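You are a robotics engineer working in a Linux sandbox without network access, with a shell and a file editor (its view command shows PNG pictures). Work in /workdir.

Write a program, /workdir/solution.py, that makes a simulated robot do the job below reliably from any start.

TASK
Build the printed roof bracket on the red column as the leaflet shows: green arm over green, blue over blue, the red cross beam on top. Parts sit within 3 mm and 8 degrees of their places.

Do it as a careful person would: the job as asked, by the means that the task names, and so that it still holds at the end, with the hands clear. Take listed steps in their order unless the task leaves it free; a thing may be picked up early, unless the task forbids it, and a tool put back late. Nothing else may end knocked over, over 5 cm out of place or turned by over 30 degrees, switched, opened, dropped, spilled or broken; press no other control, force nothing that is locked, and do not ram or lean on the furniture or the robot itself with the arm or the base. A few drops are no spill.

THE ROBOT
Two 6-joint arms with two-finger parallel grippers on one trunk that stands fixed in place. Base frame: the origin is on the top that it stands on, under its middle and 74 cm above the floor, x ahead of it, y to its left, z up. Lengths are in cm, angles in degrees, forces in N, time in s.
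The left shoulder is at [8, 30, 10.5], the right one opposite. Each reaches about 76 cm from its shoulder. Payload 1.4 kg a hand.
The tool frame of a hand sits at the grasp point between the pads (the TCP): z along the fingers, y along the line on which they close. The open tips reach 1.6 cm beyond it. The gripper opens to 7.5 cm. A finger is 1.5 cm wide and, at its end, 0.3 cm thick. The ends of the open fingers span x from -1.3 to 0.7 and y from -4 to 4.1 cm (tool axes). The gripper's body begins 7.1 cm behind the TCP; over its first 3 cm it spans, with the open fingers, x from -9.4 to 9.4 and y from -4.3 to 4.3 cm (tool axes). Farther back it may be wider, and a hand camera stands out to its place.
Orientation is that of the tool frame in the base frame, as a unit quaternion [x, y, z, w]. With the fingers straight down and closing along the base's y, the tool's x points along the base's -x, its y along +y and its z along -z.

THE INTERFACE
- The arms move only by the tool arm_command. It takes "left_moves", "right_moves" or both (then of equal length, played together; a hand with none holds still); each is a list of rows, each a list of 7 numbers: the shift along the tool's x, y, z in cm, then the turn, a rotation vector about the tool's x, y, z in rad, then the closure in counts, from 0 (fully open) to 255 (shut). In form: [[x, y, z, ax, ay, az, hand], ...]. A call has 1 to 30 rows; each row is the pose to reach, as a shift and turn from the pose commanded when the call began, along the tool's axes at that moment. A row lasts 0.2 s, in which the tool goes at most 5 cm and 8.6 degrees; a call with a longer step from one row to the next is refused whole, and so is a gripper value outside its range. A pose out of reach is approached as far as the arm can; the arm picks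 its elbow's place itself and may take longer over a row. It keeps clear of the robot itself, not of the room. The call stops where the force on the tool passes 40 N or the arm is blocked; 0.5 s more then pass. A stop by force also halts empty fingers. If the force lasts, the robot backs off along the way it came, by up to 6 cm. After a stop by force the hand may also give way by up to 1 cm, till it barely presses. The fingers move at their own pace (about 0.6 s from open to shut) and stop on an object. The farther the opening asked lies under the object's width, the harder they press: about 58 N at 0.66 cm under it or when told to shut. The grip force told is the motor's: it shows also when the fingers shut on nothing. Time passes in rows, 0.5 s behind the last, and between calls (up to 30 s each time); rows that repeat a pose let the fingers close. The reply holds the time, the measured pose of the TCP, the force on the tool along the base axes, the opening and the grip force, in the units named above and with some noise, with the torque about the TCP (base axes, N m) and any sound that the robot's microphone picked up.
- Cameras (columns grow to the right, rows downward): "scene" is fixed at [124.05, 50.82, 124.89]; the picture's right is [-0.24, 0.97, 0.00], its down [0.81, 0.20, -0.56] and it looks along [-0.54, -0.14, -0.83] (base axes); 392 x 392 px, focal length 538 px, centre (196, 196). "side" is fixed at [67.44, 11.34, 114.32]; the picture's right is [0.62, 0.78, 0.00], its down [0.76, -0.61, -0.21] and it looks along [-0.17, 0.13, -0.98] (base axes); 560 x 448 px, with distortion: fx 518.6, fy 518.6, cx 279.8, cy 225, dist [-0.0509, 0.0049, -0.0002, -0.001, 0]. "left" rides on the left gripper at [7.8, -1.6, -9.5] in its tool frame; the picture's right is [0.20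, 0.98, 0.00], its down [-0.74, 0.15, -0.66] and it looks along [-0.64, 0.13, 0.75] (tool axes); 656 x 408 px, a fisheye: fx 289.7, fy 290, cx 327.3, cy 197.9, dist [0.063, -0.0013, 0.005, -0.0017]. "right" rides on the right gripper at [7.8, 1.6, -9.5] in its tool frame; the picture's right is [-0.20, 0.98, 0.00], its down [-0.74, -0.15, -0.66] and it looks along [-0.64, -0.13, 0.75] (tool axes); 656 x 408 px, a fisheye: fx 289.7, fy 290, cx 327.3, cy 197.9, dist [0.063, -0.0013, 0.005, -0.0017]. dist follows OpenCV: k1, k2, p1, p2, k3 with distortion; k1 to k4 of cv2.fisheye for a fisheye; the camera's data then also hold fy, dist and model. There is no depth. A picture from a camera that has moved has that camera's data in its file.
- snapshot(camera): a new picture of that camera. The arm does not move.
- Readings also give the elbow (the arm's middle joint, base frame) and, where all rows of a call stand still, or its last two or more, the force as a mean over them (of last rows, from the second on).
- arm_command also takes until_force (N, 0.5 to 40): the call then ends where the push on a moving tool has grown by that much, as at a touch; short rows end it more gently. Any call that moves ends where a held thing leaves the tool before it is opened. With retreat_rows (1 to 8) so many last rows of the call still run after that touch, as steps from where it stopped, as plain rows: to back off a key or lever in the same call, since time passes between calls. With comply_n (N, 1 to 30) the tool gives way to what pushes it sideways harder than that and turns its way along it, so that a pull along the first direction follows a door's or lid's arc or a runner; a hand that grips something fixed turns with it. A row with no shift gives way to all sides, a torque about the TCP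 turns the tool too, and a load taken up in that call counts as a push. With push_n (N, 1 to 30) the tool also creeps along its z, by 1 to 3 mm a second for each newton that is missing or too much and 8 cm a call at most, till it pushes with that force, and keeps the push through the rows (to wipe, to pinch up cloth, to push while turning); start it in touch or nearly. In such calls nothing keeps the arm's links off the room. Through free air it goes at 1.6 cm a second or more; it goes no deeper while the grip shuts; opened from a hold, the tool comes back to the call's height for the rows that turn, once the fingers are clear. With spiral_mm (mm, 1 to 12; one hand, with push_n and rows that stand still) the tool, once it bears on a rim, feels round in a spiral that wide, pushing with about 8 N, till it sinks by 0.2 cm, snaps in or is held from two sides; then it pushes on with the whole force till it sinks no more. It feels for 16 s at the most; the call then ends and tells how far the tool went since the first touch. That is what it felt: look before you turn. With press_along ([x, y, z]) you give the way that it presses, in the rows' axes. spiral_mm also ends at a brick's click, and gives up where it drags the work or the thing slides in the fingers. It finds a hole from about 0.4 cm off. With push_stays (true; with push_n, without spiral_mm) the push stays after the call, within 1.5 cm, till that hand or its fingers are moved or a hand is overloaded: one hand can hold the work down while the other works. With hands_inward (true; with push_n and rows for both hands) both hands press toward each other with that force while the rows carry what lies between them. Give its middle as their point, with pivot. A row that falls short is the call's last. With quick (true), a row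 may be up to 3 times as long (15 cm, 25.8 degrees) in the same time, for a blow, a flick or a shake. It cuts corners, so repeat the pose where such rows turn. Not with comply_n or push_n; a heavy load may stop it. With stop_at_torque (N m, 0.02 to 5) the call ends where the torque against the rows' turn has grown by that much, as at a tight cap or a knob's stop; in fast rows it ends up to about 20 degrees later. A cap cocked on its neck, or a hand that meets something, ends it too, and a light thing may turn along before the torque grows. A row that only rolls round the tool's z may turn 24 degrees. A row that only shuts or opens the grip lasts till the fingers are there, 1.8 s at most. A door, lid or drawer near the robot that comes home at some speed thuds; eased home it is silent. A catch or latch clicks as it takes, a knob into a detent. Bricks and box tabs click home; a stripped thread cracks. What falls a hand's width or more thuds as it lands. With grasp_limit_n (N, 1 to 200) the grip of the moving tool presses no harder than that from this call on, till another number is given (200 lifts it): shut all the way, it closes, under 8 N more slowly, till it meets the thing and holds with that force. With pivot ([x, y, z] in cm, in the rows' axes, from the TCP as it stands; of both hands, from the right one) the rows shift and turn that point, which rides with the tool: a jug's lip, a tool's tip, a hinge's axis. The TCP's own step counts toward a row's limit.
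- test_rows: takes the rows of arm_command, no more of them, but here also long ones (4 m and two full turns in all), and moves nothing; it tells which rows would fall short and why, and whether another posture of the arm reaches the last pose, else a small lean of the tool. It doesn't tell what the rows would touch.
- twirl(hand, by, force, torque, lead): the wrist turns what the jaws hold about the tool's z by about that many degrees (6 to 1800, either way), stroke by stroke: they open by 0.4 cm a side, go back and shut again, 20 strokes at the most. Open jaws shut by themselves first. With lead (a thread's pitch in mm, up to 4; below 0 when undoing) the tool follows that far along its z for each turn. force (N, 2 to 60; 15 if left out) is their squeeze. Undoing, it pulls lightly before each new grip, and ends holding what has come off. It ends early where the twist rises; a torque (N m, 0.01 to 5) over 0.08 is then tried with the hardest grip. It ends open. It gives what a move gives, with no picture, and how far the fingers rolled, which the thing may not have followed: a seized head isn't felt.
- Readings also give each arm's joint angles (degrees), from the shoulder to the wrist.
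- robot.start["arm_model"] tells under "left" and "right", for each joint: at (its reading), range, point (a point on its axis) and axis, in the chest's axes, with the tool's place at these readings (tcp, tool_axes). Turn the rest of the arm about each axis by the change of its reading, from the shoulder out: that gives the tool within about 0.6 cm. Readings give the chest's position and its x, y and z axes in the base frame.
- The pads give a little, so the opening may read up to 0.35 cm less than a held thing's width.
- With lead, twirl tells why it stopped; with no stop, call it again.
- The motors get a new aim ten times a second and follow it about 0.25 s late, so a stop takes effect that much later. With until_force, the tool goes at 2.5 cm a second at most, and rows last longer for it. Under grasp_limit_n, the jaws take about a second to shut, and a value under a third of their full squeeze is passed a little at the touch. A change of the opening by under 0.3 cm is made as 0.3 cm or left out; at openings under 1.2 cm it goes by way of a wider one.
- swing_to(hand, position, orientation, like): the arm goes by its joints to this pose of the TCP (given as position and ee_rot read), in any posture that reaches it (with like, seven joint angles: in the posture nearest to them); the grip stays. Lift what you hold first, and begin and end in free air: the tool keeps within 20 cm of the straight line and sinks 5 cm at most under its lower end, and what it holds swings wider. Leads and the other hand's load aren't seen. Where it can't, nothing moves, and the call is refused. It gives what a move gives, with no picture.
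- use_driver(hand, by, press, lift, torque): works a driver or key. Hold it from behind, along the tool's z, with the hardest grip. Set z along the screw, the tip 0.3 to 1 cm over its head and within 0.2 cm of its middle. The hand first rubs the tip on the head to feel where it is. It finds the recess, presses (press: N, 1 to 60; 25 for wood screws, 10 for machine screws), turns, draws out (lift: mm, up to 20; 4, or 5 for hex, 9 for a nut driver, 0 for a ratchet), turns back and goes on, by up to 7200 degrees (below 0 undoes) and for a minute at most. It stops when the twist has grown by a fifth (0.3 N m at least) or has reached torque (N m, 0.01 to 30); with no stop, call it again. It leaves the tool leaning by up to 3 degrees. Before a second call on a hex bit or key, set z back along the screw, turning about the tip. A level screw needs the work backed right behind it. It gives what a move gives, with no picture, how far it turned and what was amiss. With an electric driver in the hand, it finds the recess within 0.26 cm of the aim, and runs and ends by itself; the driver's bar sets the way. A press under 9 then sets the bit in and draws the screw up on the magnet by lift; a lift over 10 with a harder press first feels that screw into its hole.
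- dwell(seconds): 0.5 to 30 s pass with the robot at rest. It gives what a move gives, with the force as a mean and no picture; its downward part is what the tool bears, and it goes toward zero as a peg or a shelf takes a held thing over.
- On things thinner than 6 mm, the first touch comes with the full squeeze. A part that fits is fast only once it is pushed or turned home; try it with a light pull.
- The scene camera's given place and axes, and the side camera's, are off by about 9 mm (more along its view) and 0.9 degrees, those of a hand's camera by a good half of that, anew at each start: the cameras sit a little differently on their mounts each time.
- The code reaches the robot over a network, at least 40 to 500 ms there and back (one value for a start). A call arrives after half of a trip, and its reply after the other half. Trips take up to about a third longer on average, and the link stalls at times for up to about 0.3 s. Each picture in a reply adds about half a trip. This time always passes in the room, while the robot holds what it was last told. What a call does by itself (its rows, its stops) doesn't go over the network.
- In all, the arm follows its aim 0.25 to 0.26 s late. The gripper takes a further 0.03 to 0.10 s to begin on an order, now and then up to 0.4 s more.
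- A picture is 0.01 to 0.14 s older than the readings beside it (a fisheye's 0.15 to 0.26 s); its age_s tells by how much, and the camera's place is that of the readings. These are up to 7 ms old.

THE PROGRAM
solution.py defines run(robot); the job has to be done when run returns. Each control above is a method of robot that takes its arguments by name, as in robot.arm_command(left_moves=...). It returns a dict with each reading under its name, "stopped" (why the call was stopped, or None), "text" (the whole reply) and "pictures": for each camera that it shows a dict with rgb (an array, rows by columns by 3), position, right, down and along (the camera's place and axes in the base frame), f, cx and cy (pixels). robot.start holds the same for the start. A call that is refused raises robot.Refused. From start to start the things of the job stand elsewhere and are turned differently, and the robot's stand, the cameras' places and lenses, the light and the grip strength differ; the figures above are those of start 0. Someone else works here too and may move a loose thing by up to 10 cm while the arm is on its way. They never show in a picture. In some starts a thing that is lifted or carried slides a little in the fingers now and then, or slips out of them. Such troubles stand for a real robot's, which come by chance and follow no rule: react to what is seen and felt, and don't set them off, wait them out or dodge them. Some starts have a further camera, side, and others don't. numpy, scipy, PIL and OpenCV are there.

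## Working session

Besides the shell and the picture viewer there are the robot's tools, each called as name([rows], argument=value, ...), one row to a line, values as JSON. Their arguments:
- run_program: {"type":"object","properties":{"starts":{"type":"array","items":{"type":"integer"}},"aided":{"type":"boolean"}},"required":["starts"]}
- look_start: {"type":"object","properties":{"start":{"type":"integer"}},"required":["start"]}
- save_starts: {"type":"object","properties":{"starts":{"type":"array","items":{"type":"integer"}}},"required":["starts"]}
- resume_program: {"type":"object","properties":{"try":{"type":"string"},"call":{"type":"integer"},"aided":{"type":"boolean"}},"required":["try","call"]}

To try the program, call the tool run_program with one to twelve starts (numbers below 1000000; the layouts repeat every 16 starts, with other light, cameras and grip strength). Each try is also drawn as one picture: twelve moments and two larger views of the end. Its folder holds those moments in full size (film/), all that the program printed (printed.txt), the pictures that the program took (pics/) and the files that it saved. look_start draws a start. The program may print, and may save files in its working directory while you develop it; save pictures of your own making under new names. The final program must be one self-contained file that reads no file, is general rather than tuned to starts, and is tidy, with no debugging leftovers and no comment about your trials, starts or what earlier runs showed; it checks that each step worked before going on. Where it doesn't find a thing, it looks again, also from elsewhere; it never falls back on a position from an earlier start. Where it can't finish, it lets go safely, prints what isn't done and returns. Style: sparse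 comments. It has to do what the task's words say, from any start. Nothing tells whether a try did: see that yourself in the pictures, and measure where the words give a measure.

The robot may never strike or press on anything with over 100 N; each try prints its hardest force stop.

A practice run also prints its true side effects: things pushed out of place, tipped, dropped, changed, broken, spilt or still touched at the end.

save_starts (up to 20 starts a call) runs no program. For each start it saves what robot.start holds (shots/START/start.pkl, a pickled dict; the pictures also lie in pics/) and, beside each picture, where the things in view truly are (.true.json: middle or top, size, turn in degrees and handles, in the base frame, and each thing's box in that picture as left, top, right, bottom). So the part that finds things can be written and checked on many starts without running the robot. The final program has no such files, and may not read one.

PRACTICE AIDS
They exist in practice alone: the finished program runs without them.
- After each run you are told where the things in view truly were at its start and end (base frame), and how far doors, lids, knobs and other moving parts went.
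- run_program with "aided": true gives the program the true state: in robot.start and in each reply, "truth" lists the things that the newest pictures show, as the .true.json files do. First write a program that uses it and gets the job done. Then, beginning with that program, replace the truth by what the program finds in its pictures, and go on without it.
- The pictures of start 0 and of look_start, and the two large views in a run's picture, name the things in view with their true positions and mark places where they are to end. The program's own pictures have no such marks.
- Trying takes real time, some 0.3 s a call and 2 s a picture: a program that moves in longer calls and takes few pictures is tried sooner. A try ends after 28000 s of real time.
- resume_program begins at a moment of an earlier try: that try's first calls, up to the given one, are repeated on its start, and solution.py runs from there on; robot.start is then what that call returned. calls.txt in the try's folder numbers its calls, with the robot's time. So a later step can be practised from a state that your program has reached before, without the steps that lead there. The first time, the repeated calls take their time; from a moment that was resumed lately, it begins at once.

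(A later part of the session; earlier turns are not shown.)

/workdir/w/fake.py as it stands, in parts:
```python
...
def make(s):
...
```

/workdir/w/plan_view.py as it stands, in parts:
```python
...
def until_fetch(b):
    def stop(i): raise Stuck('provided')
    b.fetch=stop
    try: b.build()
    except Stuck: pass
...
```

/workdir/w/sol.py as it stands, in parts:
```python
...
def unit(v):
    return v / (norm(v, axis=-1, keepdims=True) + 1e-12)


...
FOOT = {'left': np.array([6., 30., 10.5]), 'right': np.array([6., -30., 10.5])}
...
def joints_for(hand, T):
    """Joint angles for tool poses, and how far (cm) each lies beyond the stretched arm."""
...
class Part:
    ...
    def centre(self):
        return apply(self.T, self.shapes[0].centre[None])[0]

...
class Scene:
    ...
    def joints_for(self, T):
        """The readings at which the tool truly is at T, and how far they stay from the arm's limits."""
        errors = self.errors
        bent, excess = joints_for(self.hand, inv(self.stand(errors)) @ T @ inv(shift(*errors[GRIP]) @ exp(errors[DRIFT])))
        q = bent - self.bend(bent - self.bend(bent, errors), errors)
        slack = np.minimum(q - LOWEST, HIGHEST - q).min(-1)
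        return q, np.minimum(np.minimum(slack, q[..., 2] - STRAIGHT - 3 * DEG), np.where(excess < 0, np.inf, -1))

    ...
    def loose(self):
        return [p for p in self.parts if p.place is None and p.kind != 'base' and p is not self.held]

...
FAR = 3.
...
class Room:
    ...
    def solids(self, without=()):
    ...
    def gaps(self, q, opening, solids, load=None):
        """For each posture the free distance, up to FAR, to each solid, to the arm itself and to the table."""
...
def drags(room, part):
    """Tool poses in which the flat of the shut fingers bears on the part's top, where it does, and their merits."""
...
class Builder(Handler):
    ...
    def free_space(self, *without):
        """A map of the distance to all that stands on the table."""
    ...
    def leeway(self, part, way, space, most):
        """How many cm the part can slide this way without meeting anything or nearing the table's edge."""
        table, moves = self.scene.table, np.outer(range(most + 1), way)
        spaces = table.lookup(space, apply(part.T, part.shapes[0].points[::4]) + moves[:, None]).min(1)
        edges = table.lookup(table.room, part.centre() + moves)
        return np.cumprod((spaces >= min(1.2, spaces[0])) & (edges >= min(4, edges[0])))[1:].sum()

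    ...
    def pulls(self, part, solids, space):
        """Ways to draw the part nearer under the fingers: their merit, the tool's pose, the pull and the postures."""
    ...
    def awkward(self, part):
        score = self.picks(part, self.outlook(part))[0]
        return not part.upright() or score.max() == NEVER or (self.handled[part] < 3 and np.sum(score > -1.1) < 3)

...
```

View /workdir/w/a.png

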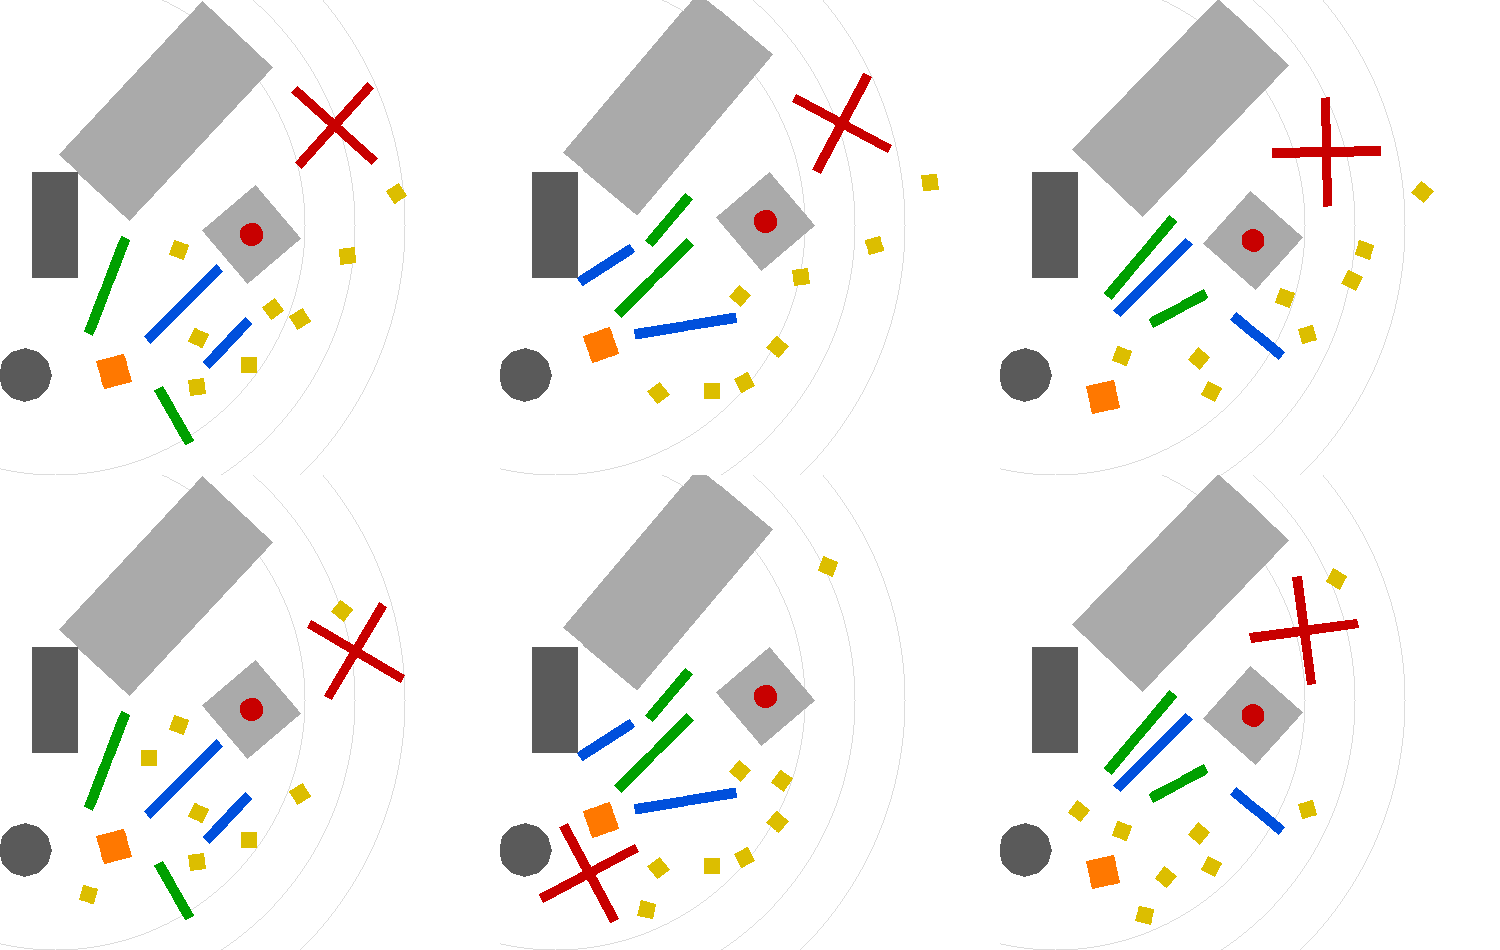

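```bash
cd /workdir/w && cat > u3.py <<'E'
from plan_view import *
for s in (8,9):
    b=make(s);until_fetch(b);p=[p for p in b.scene.loose() if b.awkward(p)][0];room,sc=b.room,b.scene
    fx=room.solids(sc.loose());tools,touch,merits=drags(room,p)
    G=room.gaps(sc.joints_for(tools)[0],0,fx);inward=unit((FOOT[sc.hand]-p.centre())*(1,1,0))
    print(s,len(tools),'clear>1',(G[:,:-2]>1).mean(0),(G[:,-2:]>.4).mean(0),'behind',np.mean(-touch@inward>.7),'leeway',b.leeway(p,inward,b.free_space(p),5),b.leeway(p,inward,np.full(sc.table.room.shape,FAR),5))
    print(len(b.pulls(p,fx,np.full(sc.table.room.shape,FAR))),[ (o.kind,b.handled[o]) for o in sc.loose() if b.handled[o]])
E
OMP_NUM_THREADS=1 python u3.py
```

```text
8 3780 clear>1 [1.   1.   1.   1.   1.   1.   0.99 0.  ] [1.   0.83] behind 0.753968253968254 leeway 2 5
0 [('block', 1), ('block', 1), ('block', 5), ('cross beam', 2)]
9 3776 clear>1 [1. 1. 1. 1. 1. 1. 1. 0.] [1.   0.81] behind 0.6848516949152542 leeway 5 5
0 [('block', 1), ('block', 1), ('block', 2), ('cross beam', 3)]
```

```bash
cd /workdir; ls; wc -l s/*.py
```

```text
pics
runs
s
s_014
s_015
s_017
shots
solution.py
start0
w
   309 s/a_geometry.py
   318 s/b_vision.py
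   420 s/c_scene.py
   296 s/d_room.py
    83 s/e_arm.py
   366 s/f_hand.py
   524 s/g_job.py
    80 s/z_dev.py
  2396 total
```

```bash
cd /workdir; cat s/g_job.py
```

```text
# ---------------------------------------------------------------- the job

LAST_PLACE = {p.kind: i for i, p in enumerate(PLACES)}
PROBES = .11 * np.array([[0, 0, 0], [-1, 0, 0], [0, 1, 0], [0, -1, 0], [1, 0, 0]])


def rests_on(i, j):
    return any(s == j or rests_on(s, j) for s in PLACES[i].supports)


class Builder(Handler):
    def __init__(self, robot, hand):
        super().__init__(robot, hand)
        self.handled, self.setbacks, self.jams = Counter(), Counter(), Counter()
        self.lane, self.regrip, self.doubtful, self.left_as_is = None, False, False, set()

    def base(self):
        if not self.scene.of_kind('base'):
            raise Setback('the base has gone from its place')
        return max(self.scene.of_kind('base'), key=lambda p: p.support)

    def built(self):
        return {p.place: p for p in self.scene.parts if p.place is not None}

    def nominal(self, i):
        return self.base().T @ PLACES[i].pose

    def goal(self, i, which=slice(None)):
        """The place as its supports, or some of them, truly sit."""
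        nominal, built, before, after = self.nominal(i), self.built(), [], []
        for s in PLACES[i].supports[which]:
            kind, planned = PLACES[s].kind, inv(nominal) @ self.nominal(s)
            anchors = apply(planned, np.array([[0, 0, 1.5]])) if kind == 'block' else box((-2, 2), (-2, 2), [0])
            before.append(anchors)
            after.append(apply(nearest_twin(kind, inv(nominal) @ built[s].T, planned) @ inv(planned), anchors))
        if not before:
            return nominal
        a, b = np.vstack(before), np.vstack(after)
        arms = a - a.mean(0)
        return nominal @ shift(*(b - a).mean(0)) @ turn(Z, np.cross(arms, b - a)[:, 2].sum() / (arms[:, :2] ** 2).sum())

    def standing(self, i, padding=0.):
        """The solids that may stand by the time this place is filled."""
        height = PLACES[i].pose[2, 3]
        return [s for j, p in enumerate(PLACES) if j < i or (j > i and p.kind == 'block' and p.pose[2, 3] == height)
                for s in solids_of(p.kind, self.nominal(j), padding)]

    def next_place(self):
        """The farthest open place of the leaflet's next step."""
        todo = [i for i in range(len(PLACES)) if i not in self.built()]
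        step = [i for i in todo if PLACES[i].kind == PLACES[todo[0]].kind and i < todo[0] + 4
                and PLACES[i].pose[2, 3] == PLACES[todo[0]].pose[2, 3]]
        return max(step, key=lambda i: norm(self.nominal(i)[:2, 3] - FOOT[self.arm.hand][:2]), default=None)

    def picks(self, part, solids=None, skew=0.):
        """The rating and the pose of each grasp of the part where it lies; after setbacks with some chance in it."""
        solids = self.room.solids([part]) if solids is None else solids
        grasps = skewed(part.kind, GRASPS[part.kind][0], skew) if skew else grasps_at(part.kind, part.T)[0]
        score, twin = rate(self.room, part.kind, part.T, grasps, solids, spare=spare_for(skew))
        return score + self.room.random.normal(size=len(score)) * .05 * min(8, self.setbacks[len(self.built())]), twin @ grasps

    def outlook(self, part):
        """What will be in the way when the part's turn comes at the latest."""
        i = LAST_PLACE[part.kind]
        gone = [p for p in self.scene.parts if p.kind != 'base' and (LAST_PLACE[p.kind] <= i or p.place is not None)]
        return self.room.solids(gone) + self.standing(i, 1.5)

    def suits(self, i, goal, solids):
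        """How well each grasp suits this place, with the camera's view of the bracket."""
        kind = PLACES[i].kind
        poses, merits = GRASPS[kind]
        score, twin = rate(self.room, kind, goal, poses, solids)
        usable = np.flatnonzero(score > NEVER)
        if len(usable):
            bracket = solids_of('base', self.base().T) * 2 + self.standing(i)
            points = np.vstack([apply(s.T, s.shape.points[::len(s.shape.points) // 20]) for s in bracket])
            seen = self.sights(kind, shift(z=2) @ goal @ twin[usable] @ poses[usable], poses[usable], points)
            score[usable] -= 12 * np.maximum(0, .35 - seen)
        return score + merits

    def wanted(self, part):
        """How well each grasp will suit the part's place."""
        i, fixtures = LAST_PLACE[part.kind], self.room.solids([p for p in self.scene.parts if p.kind != 'base'])
        return np.max([self.suits(j, self.nominal(j), fixtures + self.standing(j))
                       for j in range(i - 3 * (part.kind == 'block'), i + 1)], 0)

    def righting(self, kind, grasps):
        """How well each grasp allows to let go of the part nearly upright."""
        spots = shift(*FOOT[self.arm.hand][:2]) @ shift(38) @ turn(Z, np.arange(0, 180, 30) * DEG)
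        return np.max([rate(self.room, kind, spot @ rest, grasps, [])[0] for spot in spots for rest in tilts(kind, (14, 26))], 0)

    def free_space(self, *without):
        """A map of the distance to all that stands on the table."""
        table = self.scene.table
        free = np.ones(table.room.shape, np.uint8)
        for solid in self.room.solids(without):
            for piece in solid.shape.pieces:
                cv2.fillConvexPoly(free, cv2.convexHull(table.cells(apply(solid.T, piece))), 0)
        return cv2.distanceTransform(free, cv2.DIST_L2, 5) * table.CELL

    def spots(self, part):
        """Free poses on the table, the most spacious first."""
        table, random, scene = self.scene.table, self.room.random, self.scene
        azimuth, radius, yaw = random.uniform((-1.7, 20, 0), (1.7, 62, 2 * np.pi), (6000, 3)).T
        x, y = FOOT[scene.hand][:2, None] + radius * np.array([np.cos(azimuth), np.sin(azimuth)])
        T = shift(x, y) @ turn(Z, yaw)
        space = table.lookup(np.minimum(self.free_space(part), table.room - 1.5), apply(T, part.shapes[0].points[::12])).min(1)
        usable = (space > 1.2) & (x > 10)
        if scene.leaflet is not None:
            usable &= (inv(scene.leaflet) @ T)[:, 1, 3] < 0
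        here = self.tool() if part is scene.held else part.T
        worth = (.25 * np.minimum(space, 5) - .012 * distance(T, here))[usable]
        for i in np.argsort(-worth - random.uniform(0, .5, len(worth)))[:100]:
            if self.lane is None or self.room.gaps(*self.lane, solids_of(part.kind, T[usable][i]))[:, 0].min() > 2.5:
                yield T[usable][i], worth[i]

    def restage(self, part, rest=np.eye(4), skews=(0,)):
        """Lets go of the part, tilted like `rest`, where it can be taken better; False if there is no way to."""
        kind, room, rights = part.kind, self.room, rest[2, 2] > .8
        if part is self.scene.held:
            holds, grasps, held, ease, skew = np.zeros(1), None, inv(part.T)[None], .15, 0
        else:
            held, merits = grasps_at(kind, part.T)
            (holds, grasps), skew = max(((self.picks(part, skew=s), s) for s in skews), key=lambda o: (o[0][0] + merits).max())
            holds, ease = holds + merits, 0
        holds = np.where(((rest @ twins(kind)[:, None] @ held)[..., 2, 2] < -.4).any(0), holds, NEVER)
        if holds.max() == NEVER:
            return False
        poses, merits = grasps_at(kind, rest)
        wanted = self.wanted(part) if rights else self.righting(kind, poses) + merits
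        first, second = (np.argsort(-v)[:min(150, np.sum(v > NEVER))] for v in (holds, wanted))
        now, later, options = room.solids([part]), self.outlook(part), []
        for spot, worth in self.spots(part):
            down = rate(room, kind, spot @ rest, held[first], now, ease)[0] + holds[first]
            if down.max() > NEVER:
                up = rate(room, kind, spot if rights else spot @ rest, poses[second], later + now)[0]
                worth += down.max() + (up + wanted[second]).max(initial=-12) - 3 * (np.sum(up > -1) < 4)
                options.append((worth, spot @ rest, first[down.argmax()]))
                if sum(option[0] > 0 for option in options) >= 8:
                    break
        if not options:
            return False
        _, T, best = max(options, key=lambda option: option[0])
        self.handled[part] += 1
        sure = part.upright() if part is not self.scene.held else self.width() > 1
        if part is not self.scene.held:
            self.pick(part, grasps[best], spare_for(skew))
        lift = self.bring(lambda: T)
        self.glide(self.holding(T), .4, gain=1)
        self.release(T[2, 3])
        settled = shift(*part.centre()[:2]) @ turn(Z, heading(part.T))
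        self.rise(lift)
        if sure and rest[2, 2] > .99:
            self.scene.reset(part, *lying(settled))
            self.look()
        else:
            self.expect(part, settled if rights else part.T)
        return True

    def set_down(self, part):
        """Moves the part, and brings it as near to upright as its grasps allow."""
        angles = (0, 14, 26, 90, 102, 114) + (180,) * (part is self.scene.held)
        return any(self.restage(part, rest) for rest in tilts(part.kind, angles))

    def leeway(self, part, way, space, most):
        """How many cm the part can slide this way without meeting anything or nearing the table's edge."""
        table, moves = self.scene.table, np.outer(range(most + 1), way)
        spaces = table.lookup(space, apply(part.T, part.shapes[0].points[::4]) + moves[:, None]).min(1)
        edges = table.lookup(table.room, part.centre() + moves)
        return np.cumprod((spaces >= min(1.2, spaces[0])) & (edges >= min(4, edges[0])))[1:].sum()

    def remoteness(self, part):
        return norm((part.centre() - FOOT[self.arm.hand])[:2])

    def ease(self, part, solids):
        """From 3, for a part that is easy to take, down to below 0 for one out of reach."""
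        return min(np.sum(self.picks(part, solids)[0] > -1.6), 9) / 3 - .5 * max(self.remoteness(part) - 61, 0)

    def sweeps(self, part, stick, grasps):
        """Ways to push the part to an easier place with the side of a stick: merit, grasp, stick's pose and stroke."""
        scene, room, kind = self.scene, self.room, stick.kind
        solids, space, options = room.solids([part, stick]), self.free_space(part, stick), []
        now, own = self.ease(part, solids), solids_of(part.kind, part.T)
        for angle in np.arange(0, 360, 7.5) * DEG if now < 2 else ():
            frame, strokes = shift(*part.centre()[:2], .5) @ turn(Z, angle), []
            way, leeway = frame[:3, 0], self.leeway(part, frame[:3, 0], space, 12)
            behind = IDLE + WIDTH[kind] / 2 - apply(inv(frame) @ part.T, part.shapes[0].corners)[:, 0].min()
            moves = shift(*np.vstack([np.outer((LIFT, LIFT / 2), (0, 0, 1)), np.outer(range(leeway + IDLE + 1), way)]).T)
            for side in QUARTER[1::2] if leeway > 1 else ():
                T = frame @ shift(-behind) @ side @ shift(3 - stick.shapes[0].high[0])
                q, slack = scene.joints_for(moves[:, None] @ T @ grasps)
                reach = np.cumprod(slack > 2 * DEG, 0).sum(0) + np.minimum(slack.min(0), .2)
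                for k in np.argsort(-reach)[:min(5, np.sum(reach > 4.5 + IDLE))]:
                    gaps = room.gaps(q[:, k], WIDTH[kind], own + solids, Load(kind, inv(grasps[k])))
                    gaps[3:, :len(own)] = FAR
                    clear = (gaps[:, :-1].min(1) > .7) & (gaps[:, -1] > .3) & (slack[:, k] > 2 * DEG)
                    strokes.append((np.cumprod(clear).sum() - 3 - IDLE, min(slack[:4, k].min() / (10 * DEG), 1), k, T))
            longest = max((stroke[0] for stroke in strokes), default=0)
            for length in {n for n in (longest, 2 * longest // 3, longest // 3) if n > 1}:
                gain = self.ease(Part(part.kind, pushed(part, length * way)), solids) - now
                options += [(gain + .5 * comfort, k, T, (length + IDLE) * way)
                            for most, comfort, k, T in strokes if most >= length and gain > .7]
        return sorted(options, key=lambda option: -option[0])

    def rake(self, part):
        """Takes a long part by its end, and sweeps this one and any like it to where they can be taken."""
        scene, options = self.scene, []
        for stick in scene.loose():
            if stick is not part and stick.shapes[0].high[0] > 10 and stick.upright():
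                (holds, grasps), (poses, merits) = self.picks(stick), GRASPS[stick.kind]
                ends = np.flatnonzero((holds > NEVER) & (poses[:, 0, 3] < -7) & (poses[:, 0, 2] > 0))
                turned = (twins(stick.kind)[:, None] @ poses[ends]).reshape(-1, 4, 4)
                worths = holds + merits + 1.5 * (stick.kind == 'cross beam')
                options += [(worth + worths[ends[k % len(ends)]], stick, grasps[ends[k % len(ends)]])
                            for worth, k, _, _ in (self.sweeps(part, stick, turned) if len(ends) else ())]
        if not options:
            return False
        _, stick, grasp = max(options, key=lambda option: option[0])
        self.handled[part] += 1
        self.pick(stick, grasp)
        for _ in range(10):
            grasps = twins(stick.kind) @ inv(stick.T)
            options = [(*option, p) for p in scene.loose() if p is part or (p.kind == 'block' and self.awkward(p))
                       for option in self.sweeps(p, stick, grasps)[:1]]
            if not options or scene.missing():
                break
            _, k, T, stroke, nearest = min(options, key=lambda option: self.remoteness(option[-1]))
            self.sweep(nearest, T, grasps[k], stroke)
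        return True

    def pulls(self, part, solids, space):
        """Ways to draw the part nearer under the fingers: their merit, the tool's pose, the pull and the postures."""
        scene, room = self.scene, self.room

        def clearance(q):
            return (room.gaps(q, 0, solids) - np.r_[np.ones(len(solids)), .4, .4]).min(1)

        tools, touches, merits = drags(room, part)
        gaps = clearance(scene.joints_for(tools)[0]) if len(tools) else np.zeros(0)
        inward, options = unit((FOOT[scene.hand] - part.centre()) * (1, 1, 0)), []
        for angle in np.array([0, -10, 10, -20, 20]) * DEG:
            way = turn(Z, angle)[:3, :3] @ inward
            behind, aside = -touches @ way, norm(np.cross(touches, way), axis=1)
            worth = merits + np.minimum(behind, 1.3) - aside + .4 * np.minimum(gaps, 1.5) - .5 * abs(angle)
            best = [k for k in np.argsort(-worth) if gaps[k] > 0 and behind[k] > .7 and aside[k] < .7][:80]
            if not best:
                continue
            q, slack = scene.joints_for(shift(*np.outer(way, range(1, 6)))[:, None] @ tools[best])
            clear = (clearance(q.reshape(-1, 6)).reshape(slack.shape) > 0) & (slack > 0)
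            steps = np.minimum(np.cumprod(clear, 0).sum(0), self.leeway(part, way, space, 5))
            options += [(worth[k] + .3 * n * np.cos(angle), tools[k], n * way, q[:n, column])
                        for column, (k, n) in enumerate(zip(best, steps)) if n >= 2]
        return sorted(options, key=lambda option: -option[0])

    def draw_nearer(self, part):
        options = self.pulls(part, self.room.solids([part]), self.free_space(part))
        if options:
            self.handled[part] += 1
            self.drag(part, *options[0][1:3])
        return bool(options)

    def make_way(self, part):
        """Moves a loose part that keeps the hand from this one."""
        scene, room = self.scene, self.room
        others = [p for p in scene.loose() if p is not part]
        fixtures = room.solids(others + [part])
        score, grasps = self.picks(part, fixtures)
        if score.max() > NEVER:
            tools = part.T @ grasps[np.argsort(-score)[:min(30, np.sum(score > NEVER))]]
            lanes = [(scene.joints_for(shift(z=np.array([0, 1.5, 3])) @ T)[0], span(part.kind, inv(part.T) @ T) + SPARE)
                     for T in tools]
        else:
            lanes = [(option[3], 3.) for option in self.pulls(part, fixtures, np.full(scene.table.room.shape, FAR))[:60:2]]
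        solids = [s for p in others for s in solids_of(p.kind, p.T)]
        blocked = [(room.gaps(*lane, solids)[:, :-2].min(0), lane) for lane in lanes]
        for gaps, self.lane in sorted(blocked, key=lambda b: (b[0] < 1) @ [p.shapes[0].radius + 9 for p in others])[:5]:
            try:
                if any(self.handled[others[k]] < 4 and (self.set_down(others[k]) or self.draw_nearer(others[k]))
                       for k in np.argsort(gaps)[:3] if gaps[k] < 1):
                    return True
            finally:
                self.lane = None
        return False

    def improve(self, parts):
        """Applies the gentlest remedy that makes one of the parts easier to take."""
        remedies = (lambda p: self.restage(p) if p.upright() else self.set_down(p),
                    self.rake,
                    lambda p: p.kind == 'block' and self.remoteness(p) > 60 and self.draw_nearer(p),
                    lambda p: p.upright() and any(self.restage(p, skews=(-s * DEG, s * DEG)) for s in (9, 17, 25)),
                    self.make_way,
                    self.draw_nearer)
        return any(self.handled[part] < 9 and remedy(part) for remedy in remedies for part in parts)

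    def awkward(self, part):
        score = self.picks(part, self.outlook(part))[0]
        return not part.upright() or score.max() == NEVER or (self.handled[part] < 3 and np.sum(score > -1.1) < 3)

    def provide(self):
        """Moves, while there is room for the hand, a part that would be out of reach when its turn comes."""
        return self.improve(sorted(filter(self.awkward, self.scene.loose()), key=self.remoteness))

    def fetch(self, i):
        """Picks up a part for this place, or makes one easier to get."""
        kind = PLACES[i].kind
        wanted, options = self.suits(i, self.goal(i), self.room.solids()), []
        for part in self.scene.loose():
            if part.kind == kind:
                score, grasps = self.picks(part)
                score = score + (wanted if part.T[2, 2] > .8 else NEVER)
                options.append((score.max(), part, grasps[score.argmax()]))
        options.sort(key=lambda option: -option[0])
        score, part, grasp = options[0]
        if score < wanted.max() - 1.8 and not self.handled[part] and self.restage(part):
            return
        if score > NEVER:
            self.pick(part, grasp)
        elif not self.improve([option[1] for option in options]):
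            raise Setback(f'no way to bring a {kind} to its place')

    def insert(self, i):
        """Lowers the held part into its place. A blue arm enters the green one's notch, and then draws it into line."""
        place, entry = PLACES[i], slice(-1 if 'blue' in PLACES[i].kind else 0, None)
        aside = shift(*apply(turn(Z, self.arm.q[0]), PROBES)[self.jams[i] % len(PROBES)])
        lift = self.bring(lambda: aside @ self.goal(i, entry), place.depth)
        goal = aside @ self.goal(i, entry)
        self.align(goal, place.depth + .3, .04, 8)
        if 'blue' in place.kind:
            self.lower(goal, place.depth - .7)
            self.scene.loosen(self.built()[place.supports[-1]], (.15, .15, 0), (0, 0, .5))
            goal = aside @ self.goal(i, slice(-1))
            self.align(goal, place.depth - .8, .06, 3)
        self.lower(goal, min(place.depth, .9) - .38, watch=True)
        self.lower(goal, .08)
        if place.kind != 'block':
            # The stack has some play, and goes along as the part is drawn to the leaflet's measure.
            self.align(shift(z=goal[2, 3] - self.nominal(i)[2, 3]) @ self.nominal(i), .25, .09, 3)
        self.release(goal[2, 3])
        return lift

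    def fill(self, i):
        scene, part = self.scene, self.scene.held
        lift = self.insert(i)
        part.place, part.T = i, nearest_twin(part.kind, part.T, self.nominal(i))
        for other in self.built().values():
            scene.loosen(other, (.06, .06, .01), (.1, .1, .6))
        scene.loosen(self.base(), (.02, .02, 0), (0, 0, .1))
        self.rise(lift)
        self.look(search=False)
        self.doubtful = not self.shows(part) or bool(self.faults())
        if not self.doubtful:
            self.seat(part)

    def seat(self, part):
        place = PLACES[part.place]
        anchors = [(self.built()[s], PLACES[s].pose) for s in place.supports] or [(self.base(), np.eye(4))]
        play = (.4 if 'green' in part.kind else .1, .1, .02)
        for anchor, T in anchors:
            self.scene.tie(part, anchor, inv(T) @ place.pose, play, (.4, .4, 2))

    def sits_badly(self, part):
        goal, (x, y, _) = self.goal(part.place), part.shapes[0].high
        marks = np.array([[x, 0, 1], [-x, 0, 1], [0, y, 1], [0, -y, 1]])
        error = apply(inv(goal) @ nearest_twin(part.kind, part.T, goal), marks) - marks
        return abs(error[:, 2].mean()) > .27 or np.abs(error[:, 2]).max() > .45 or norm(error[:, :2], axis=1).max() > .55

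    def faults(self):
        return [part for part in self.built().values() if part not in self.left_as_is and self.sits_badly(part)]

    def audit(self):
        """Measures the bracket anew from several sides."""
        scene, sightings = self.scene, {part: [] for part in self.built().values()}
        for part in sightings:
            scene.loosen(part, (.15, .15, .15), (1.5, 1.5, 1.5))

        def note():
            for part in sightings:
                if self.seen[part][1] >= 15:
                    sightings[part].append(self.shows(part))

        self.inspect(self.base().T[:3, 3] + (0, 0, max((p.T[2, 3] for p in sightings), default=4)), 3, (17, 25), note)
        self.doubtful = False
        for i, part in sorted(self.built().items(), reverse=True):
            if len(sightings[part]) > 1 and not any(sightings[part]) and not any(rests_on(j, i) for j in self.built()):
                scene.dropped.add(part.kind)
                scene.forget(part)
        for _, part in sorted(self.built().items()):
            if not self.sits_badly(part):
                self.seat(part)

    def take_off(self):
        """The topmost part that sits badly, or rests on one that does; None if all is well."""
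        built, bad = self.built(), [p.place for p in self.faults()]
        return built.get(max((i for i in built if any(i == j or rests_on(i, j) for j in bad)), default=None))

    def search(self):
        """Looks over the table, from where it was last seen, for a part that is missing."""
        scene, table, foot = self.scene, self.scene.table, FOOT[self.arm.hand] * (1, 1, 0)
        kind = scene.missing()[0]
        count, hint, tried = len(scene.of_kind(kind)), scene.last_seen.get(kind, foot) * (1, 1, 0), []
        points = grid(hint, 8, 0., 13.).reshape(-1, 3)
        points = points[(table.lookup(table.room, points) > 0) & (norm(points - foot, axis=1) < 78) & (points[:, 0] > -5)]
        for point in [hint, hint, *points[np.argsort(norm(points - hint, axis=1))]]:
            self.inspect(point, 1, (24, 40))
            blobs = [] if kind == 'base' else sorted(self.silhouette(kind).blobs, key=lambda blob: -blob.area)
            for blob in blobs:
                if (len(scene.of_kind(kind)) <= count and table.lookup(table.room, blob.point) > 0
                        and blob.area > SHAPES[kind][0].radius and all(norm(blob.point - p) > 4 for p in tried)):
                    tried.append(blob.point)
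                    self.examine(kind, blob.point)
            if len(scene.of_kind(kind)) > count:
                return
        raise Setback(f'cannot find the {kind}')

    def recover(self, setback):
        scene, held = self.scene, self.scene.held
        if held and self.slipped():
            print(f'the {held.kind} slipped out of the fingers')
            held.T = self.tool() @ held.T
            scene.forget(held)
            scene.dropped.add(held.kind)
            self.doubtful = bool(self.built())
        elif isinstance(setback, Lost) and setback.part in scene.parts:
            if scene.fixed(setback.part):
                self.doubtful = True
            else:
                scene.forget(setback.part)
                scene.dropped |= {setback.part.kind} - {'base'}
        elif isinstance(setback, Jammed):
            self.jams[self.next_place()] += 1
        self.regrip = isinstance(setback, Awkward)
        self.back_off()

    def advance(self):
        """Does the next thing that is needed; False when the bracket stands."""
        scene = self.scene
        scene.dropped.intersection_update(scene.missing())
        if scene.missing() and not (scene.held and 'base' not in scene.missing()):
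            self.search()
        elif self.doubtful and not scene.held:
            self.audit()
        elif scene.held:
            i = self.next_place()
            if not (self.regrip or self.take_off() or PLACES[i].kind != scene.held.kind or self.width() != WIDTH[scene.held.kind]):
                self.fill(i)
            elif not self.set_down(scene.held):
                raise Setback(f'no place to set the {scene.held.kind} down')
            self.regrip = False
        elif self.take_off():
            part = self.take_off()
            score, grasps = self.picks(part)
            if score.max() > NEVER:
                self.pick(part, grasps[(score + grasps_at(part.kind, part.T)[1]).argmax()])
            else:
                self.left_as_is.update(self.faults())
        elif self.next_place() is None:
            return False
        elif not self.provide():
            self.fetch(self.next_place())
        return True

    def build(self):
        self.survey()
        if 'base' not in self.scene.missing():
            self.inspect(self.base().centre(), 3)
        setback, checked = None, False
        for _ in range(250):
            try:
                if setback:
                    self.recover(setback)
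                setback = None
                if self.advance():
                    checked = False
                elif checked:
                    return
                else:
                    self.audit()
                    checked = True
            except Setback as error:
                print(error)
                setback = error
                self.setbacks[len(self.built())] += 1
                if self.setbacks[len(self.built())] > 24:
                    break
        raise Stuck('too many setbacks')

    def withdraw(self):
        """Sets down what the hand still holds and takes it clear of everything."""
        for _ in range(5):
            try:
                self.back_off()
                held = self.scene.held
                if held and self.slipped():
                    self.scene.forget(held)
                elif held and not self.set_down(held):
                    continue
                return self.go(tower(self.arm.q[0] / DEG, 0))
            except Setback as error:
                print(error)
        print('the hand could not be taken clear')

    def report(self):
        undone = [place.kind for i, place in enumerate(PLACES) if i not in self.built()]
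        askew = [part.kind for part in self.left_as_is if part in self.built().values()]
        if undone:
            print('not built in:', ', '.join(undone))
        if askew:
            print('not seated well:', ', '.join(askew))
        if not undone + askew:
            print('the bracket stands')


def run(robot):
    hand = working_hand(robot)
    if hand is None:
        print('nothing is built: no parts are to be seen')
        return
    builder = Builder(robot, hand)
    try:
        builder.build()
    except (Stuck, Setback, robot.Refused, np.linalg.LinAlgError, ValueError) as error:
        print('giving up:', error)
    builder.withdraw()
    builder.report()
```

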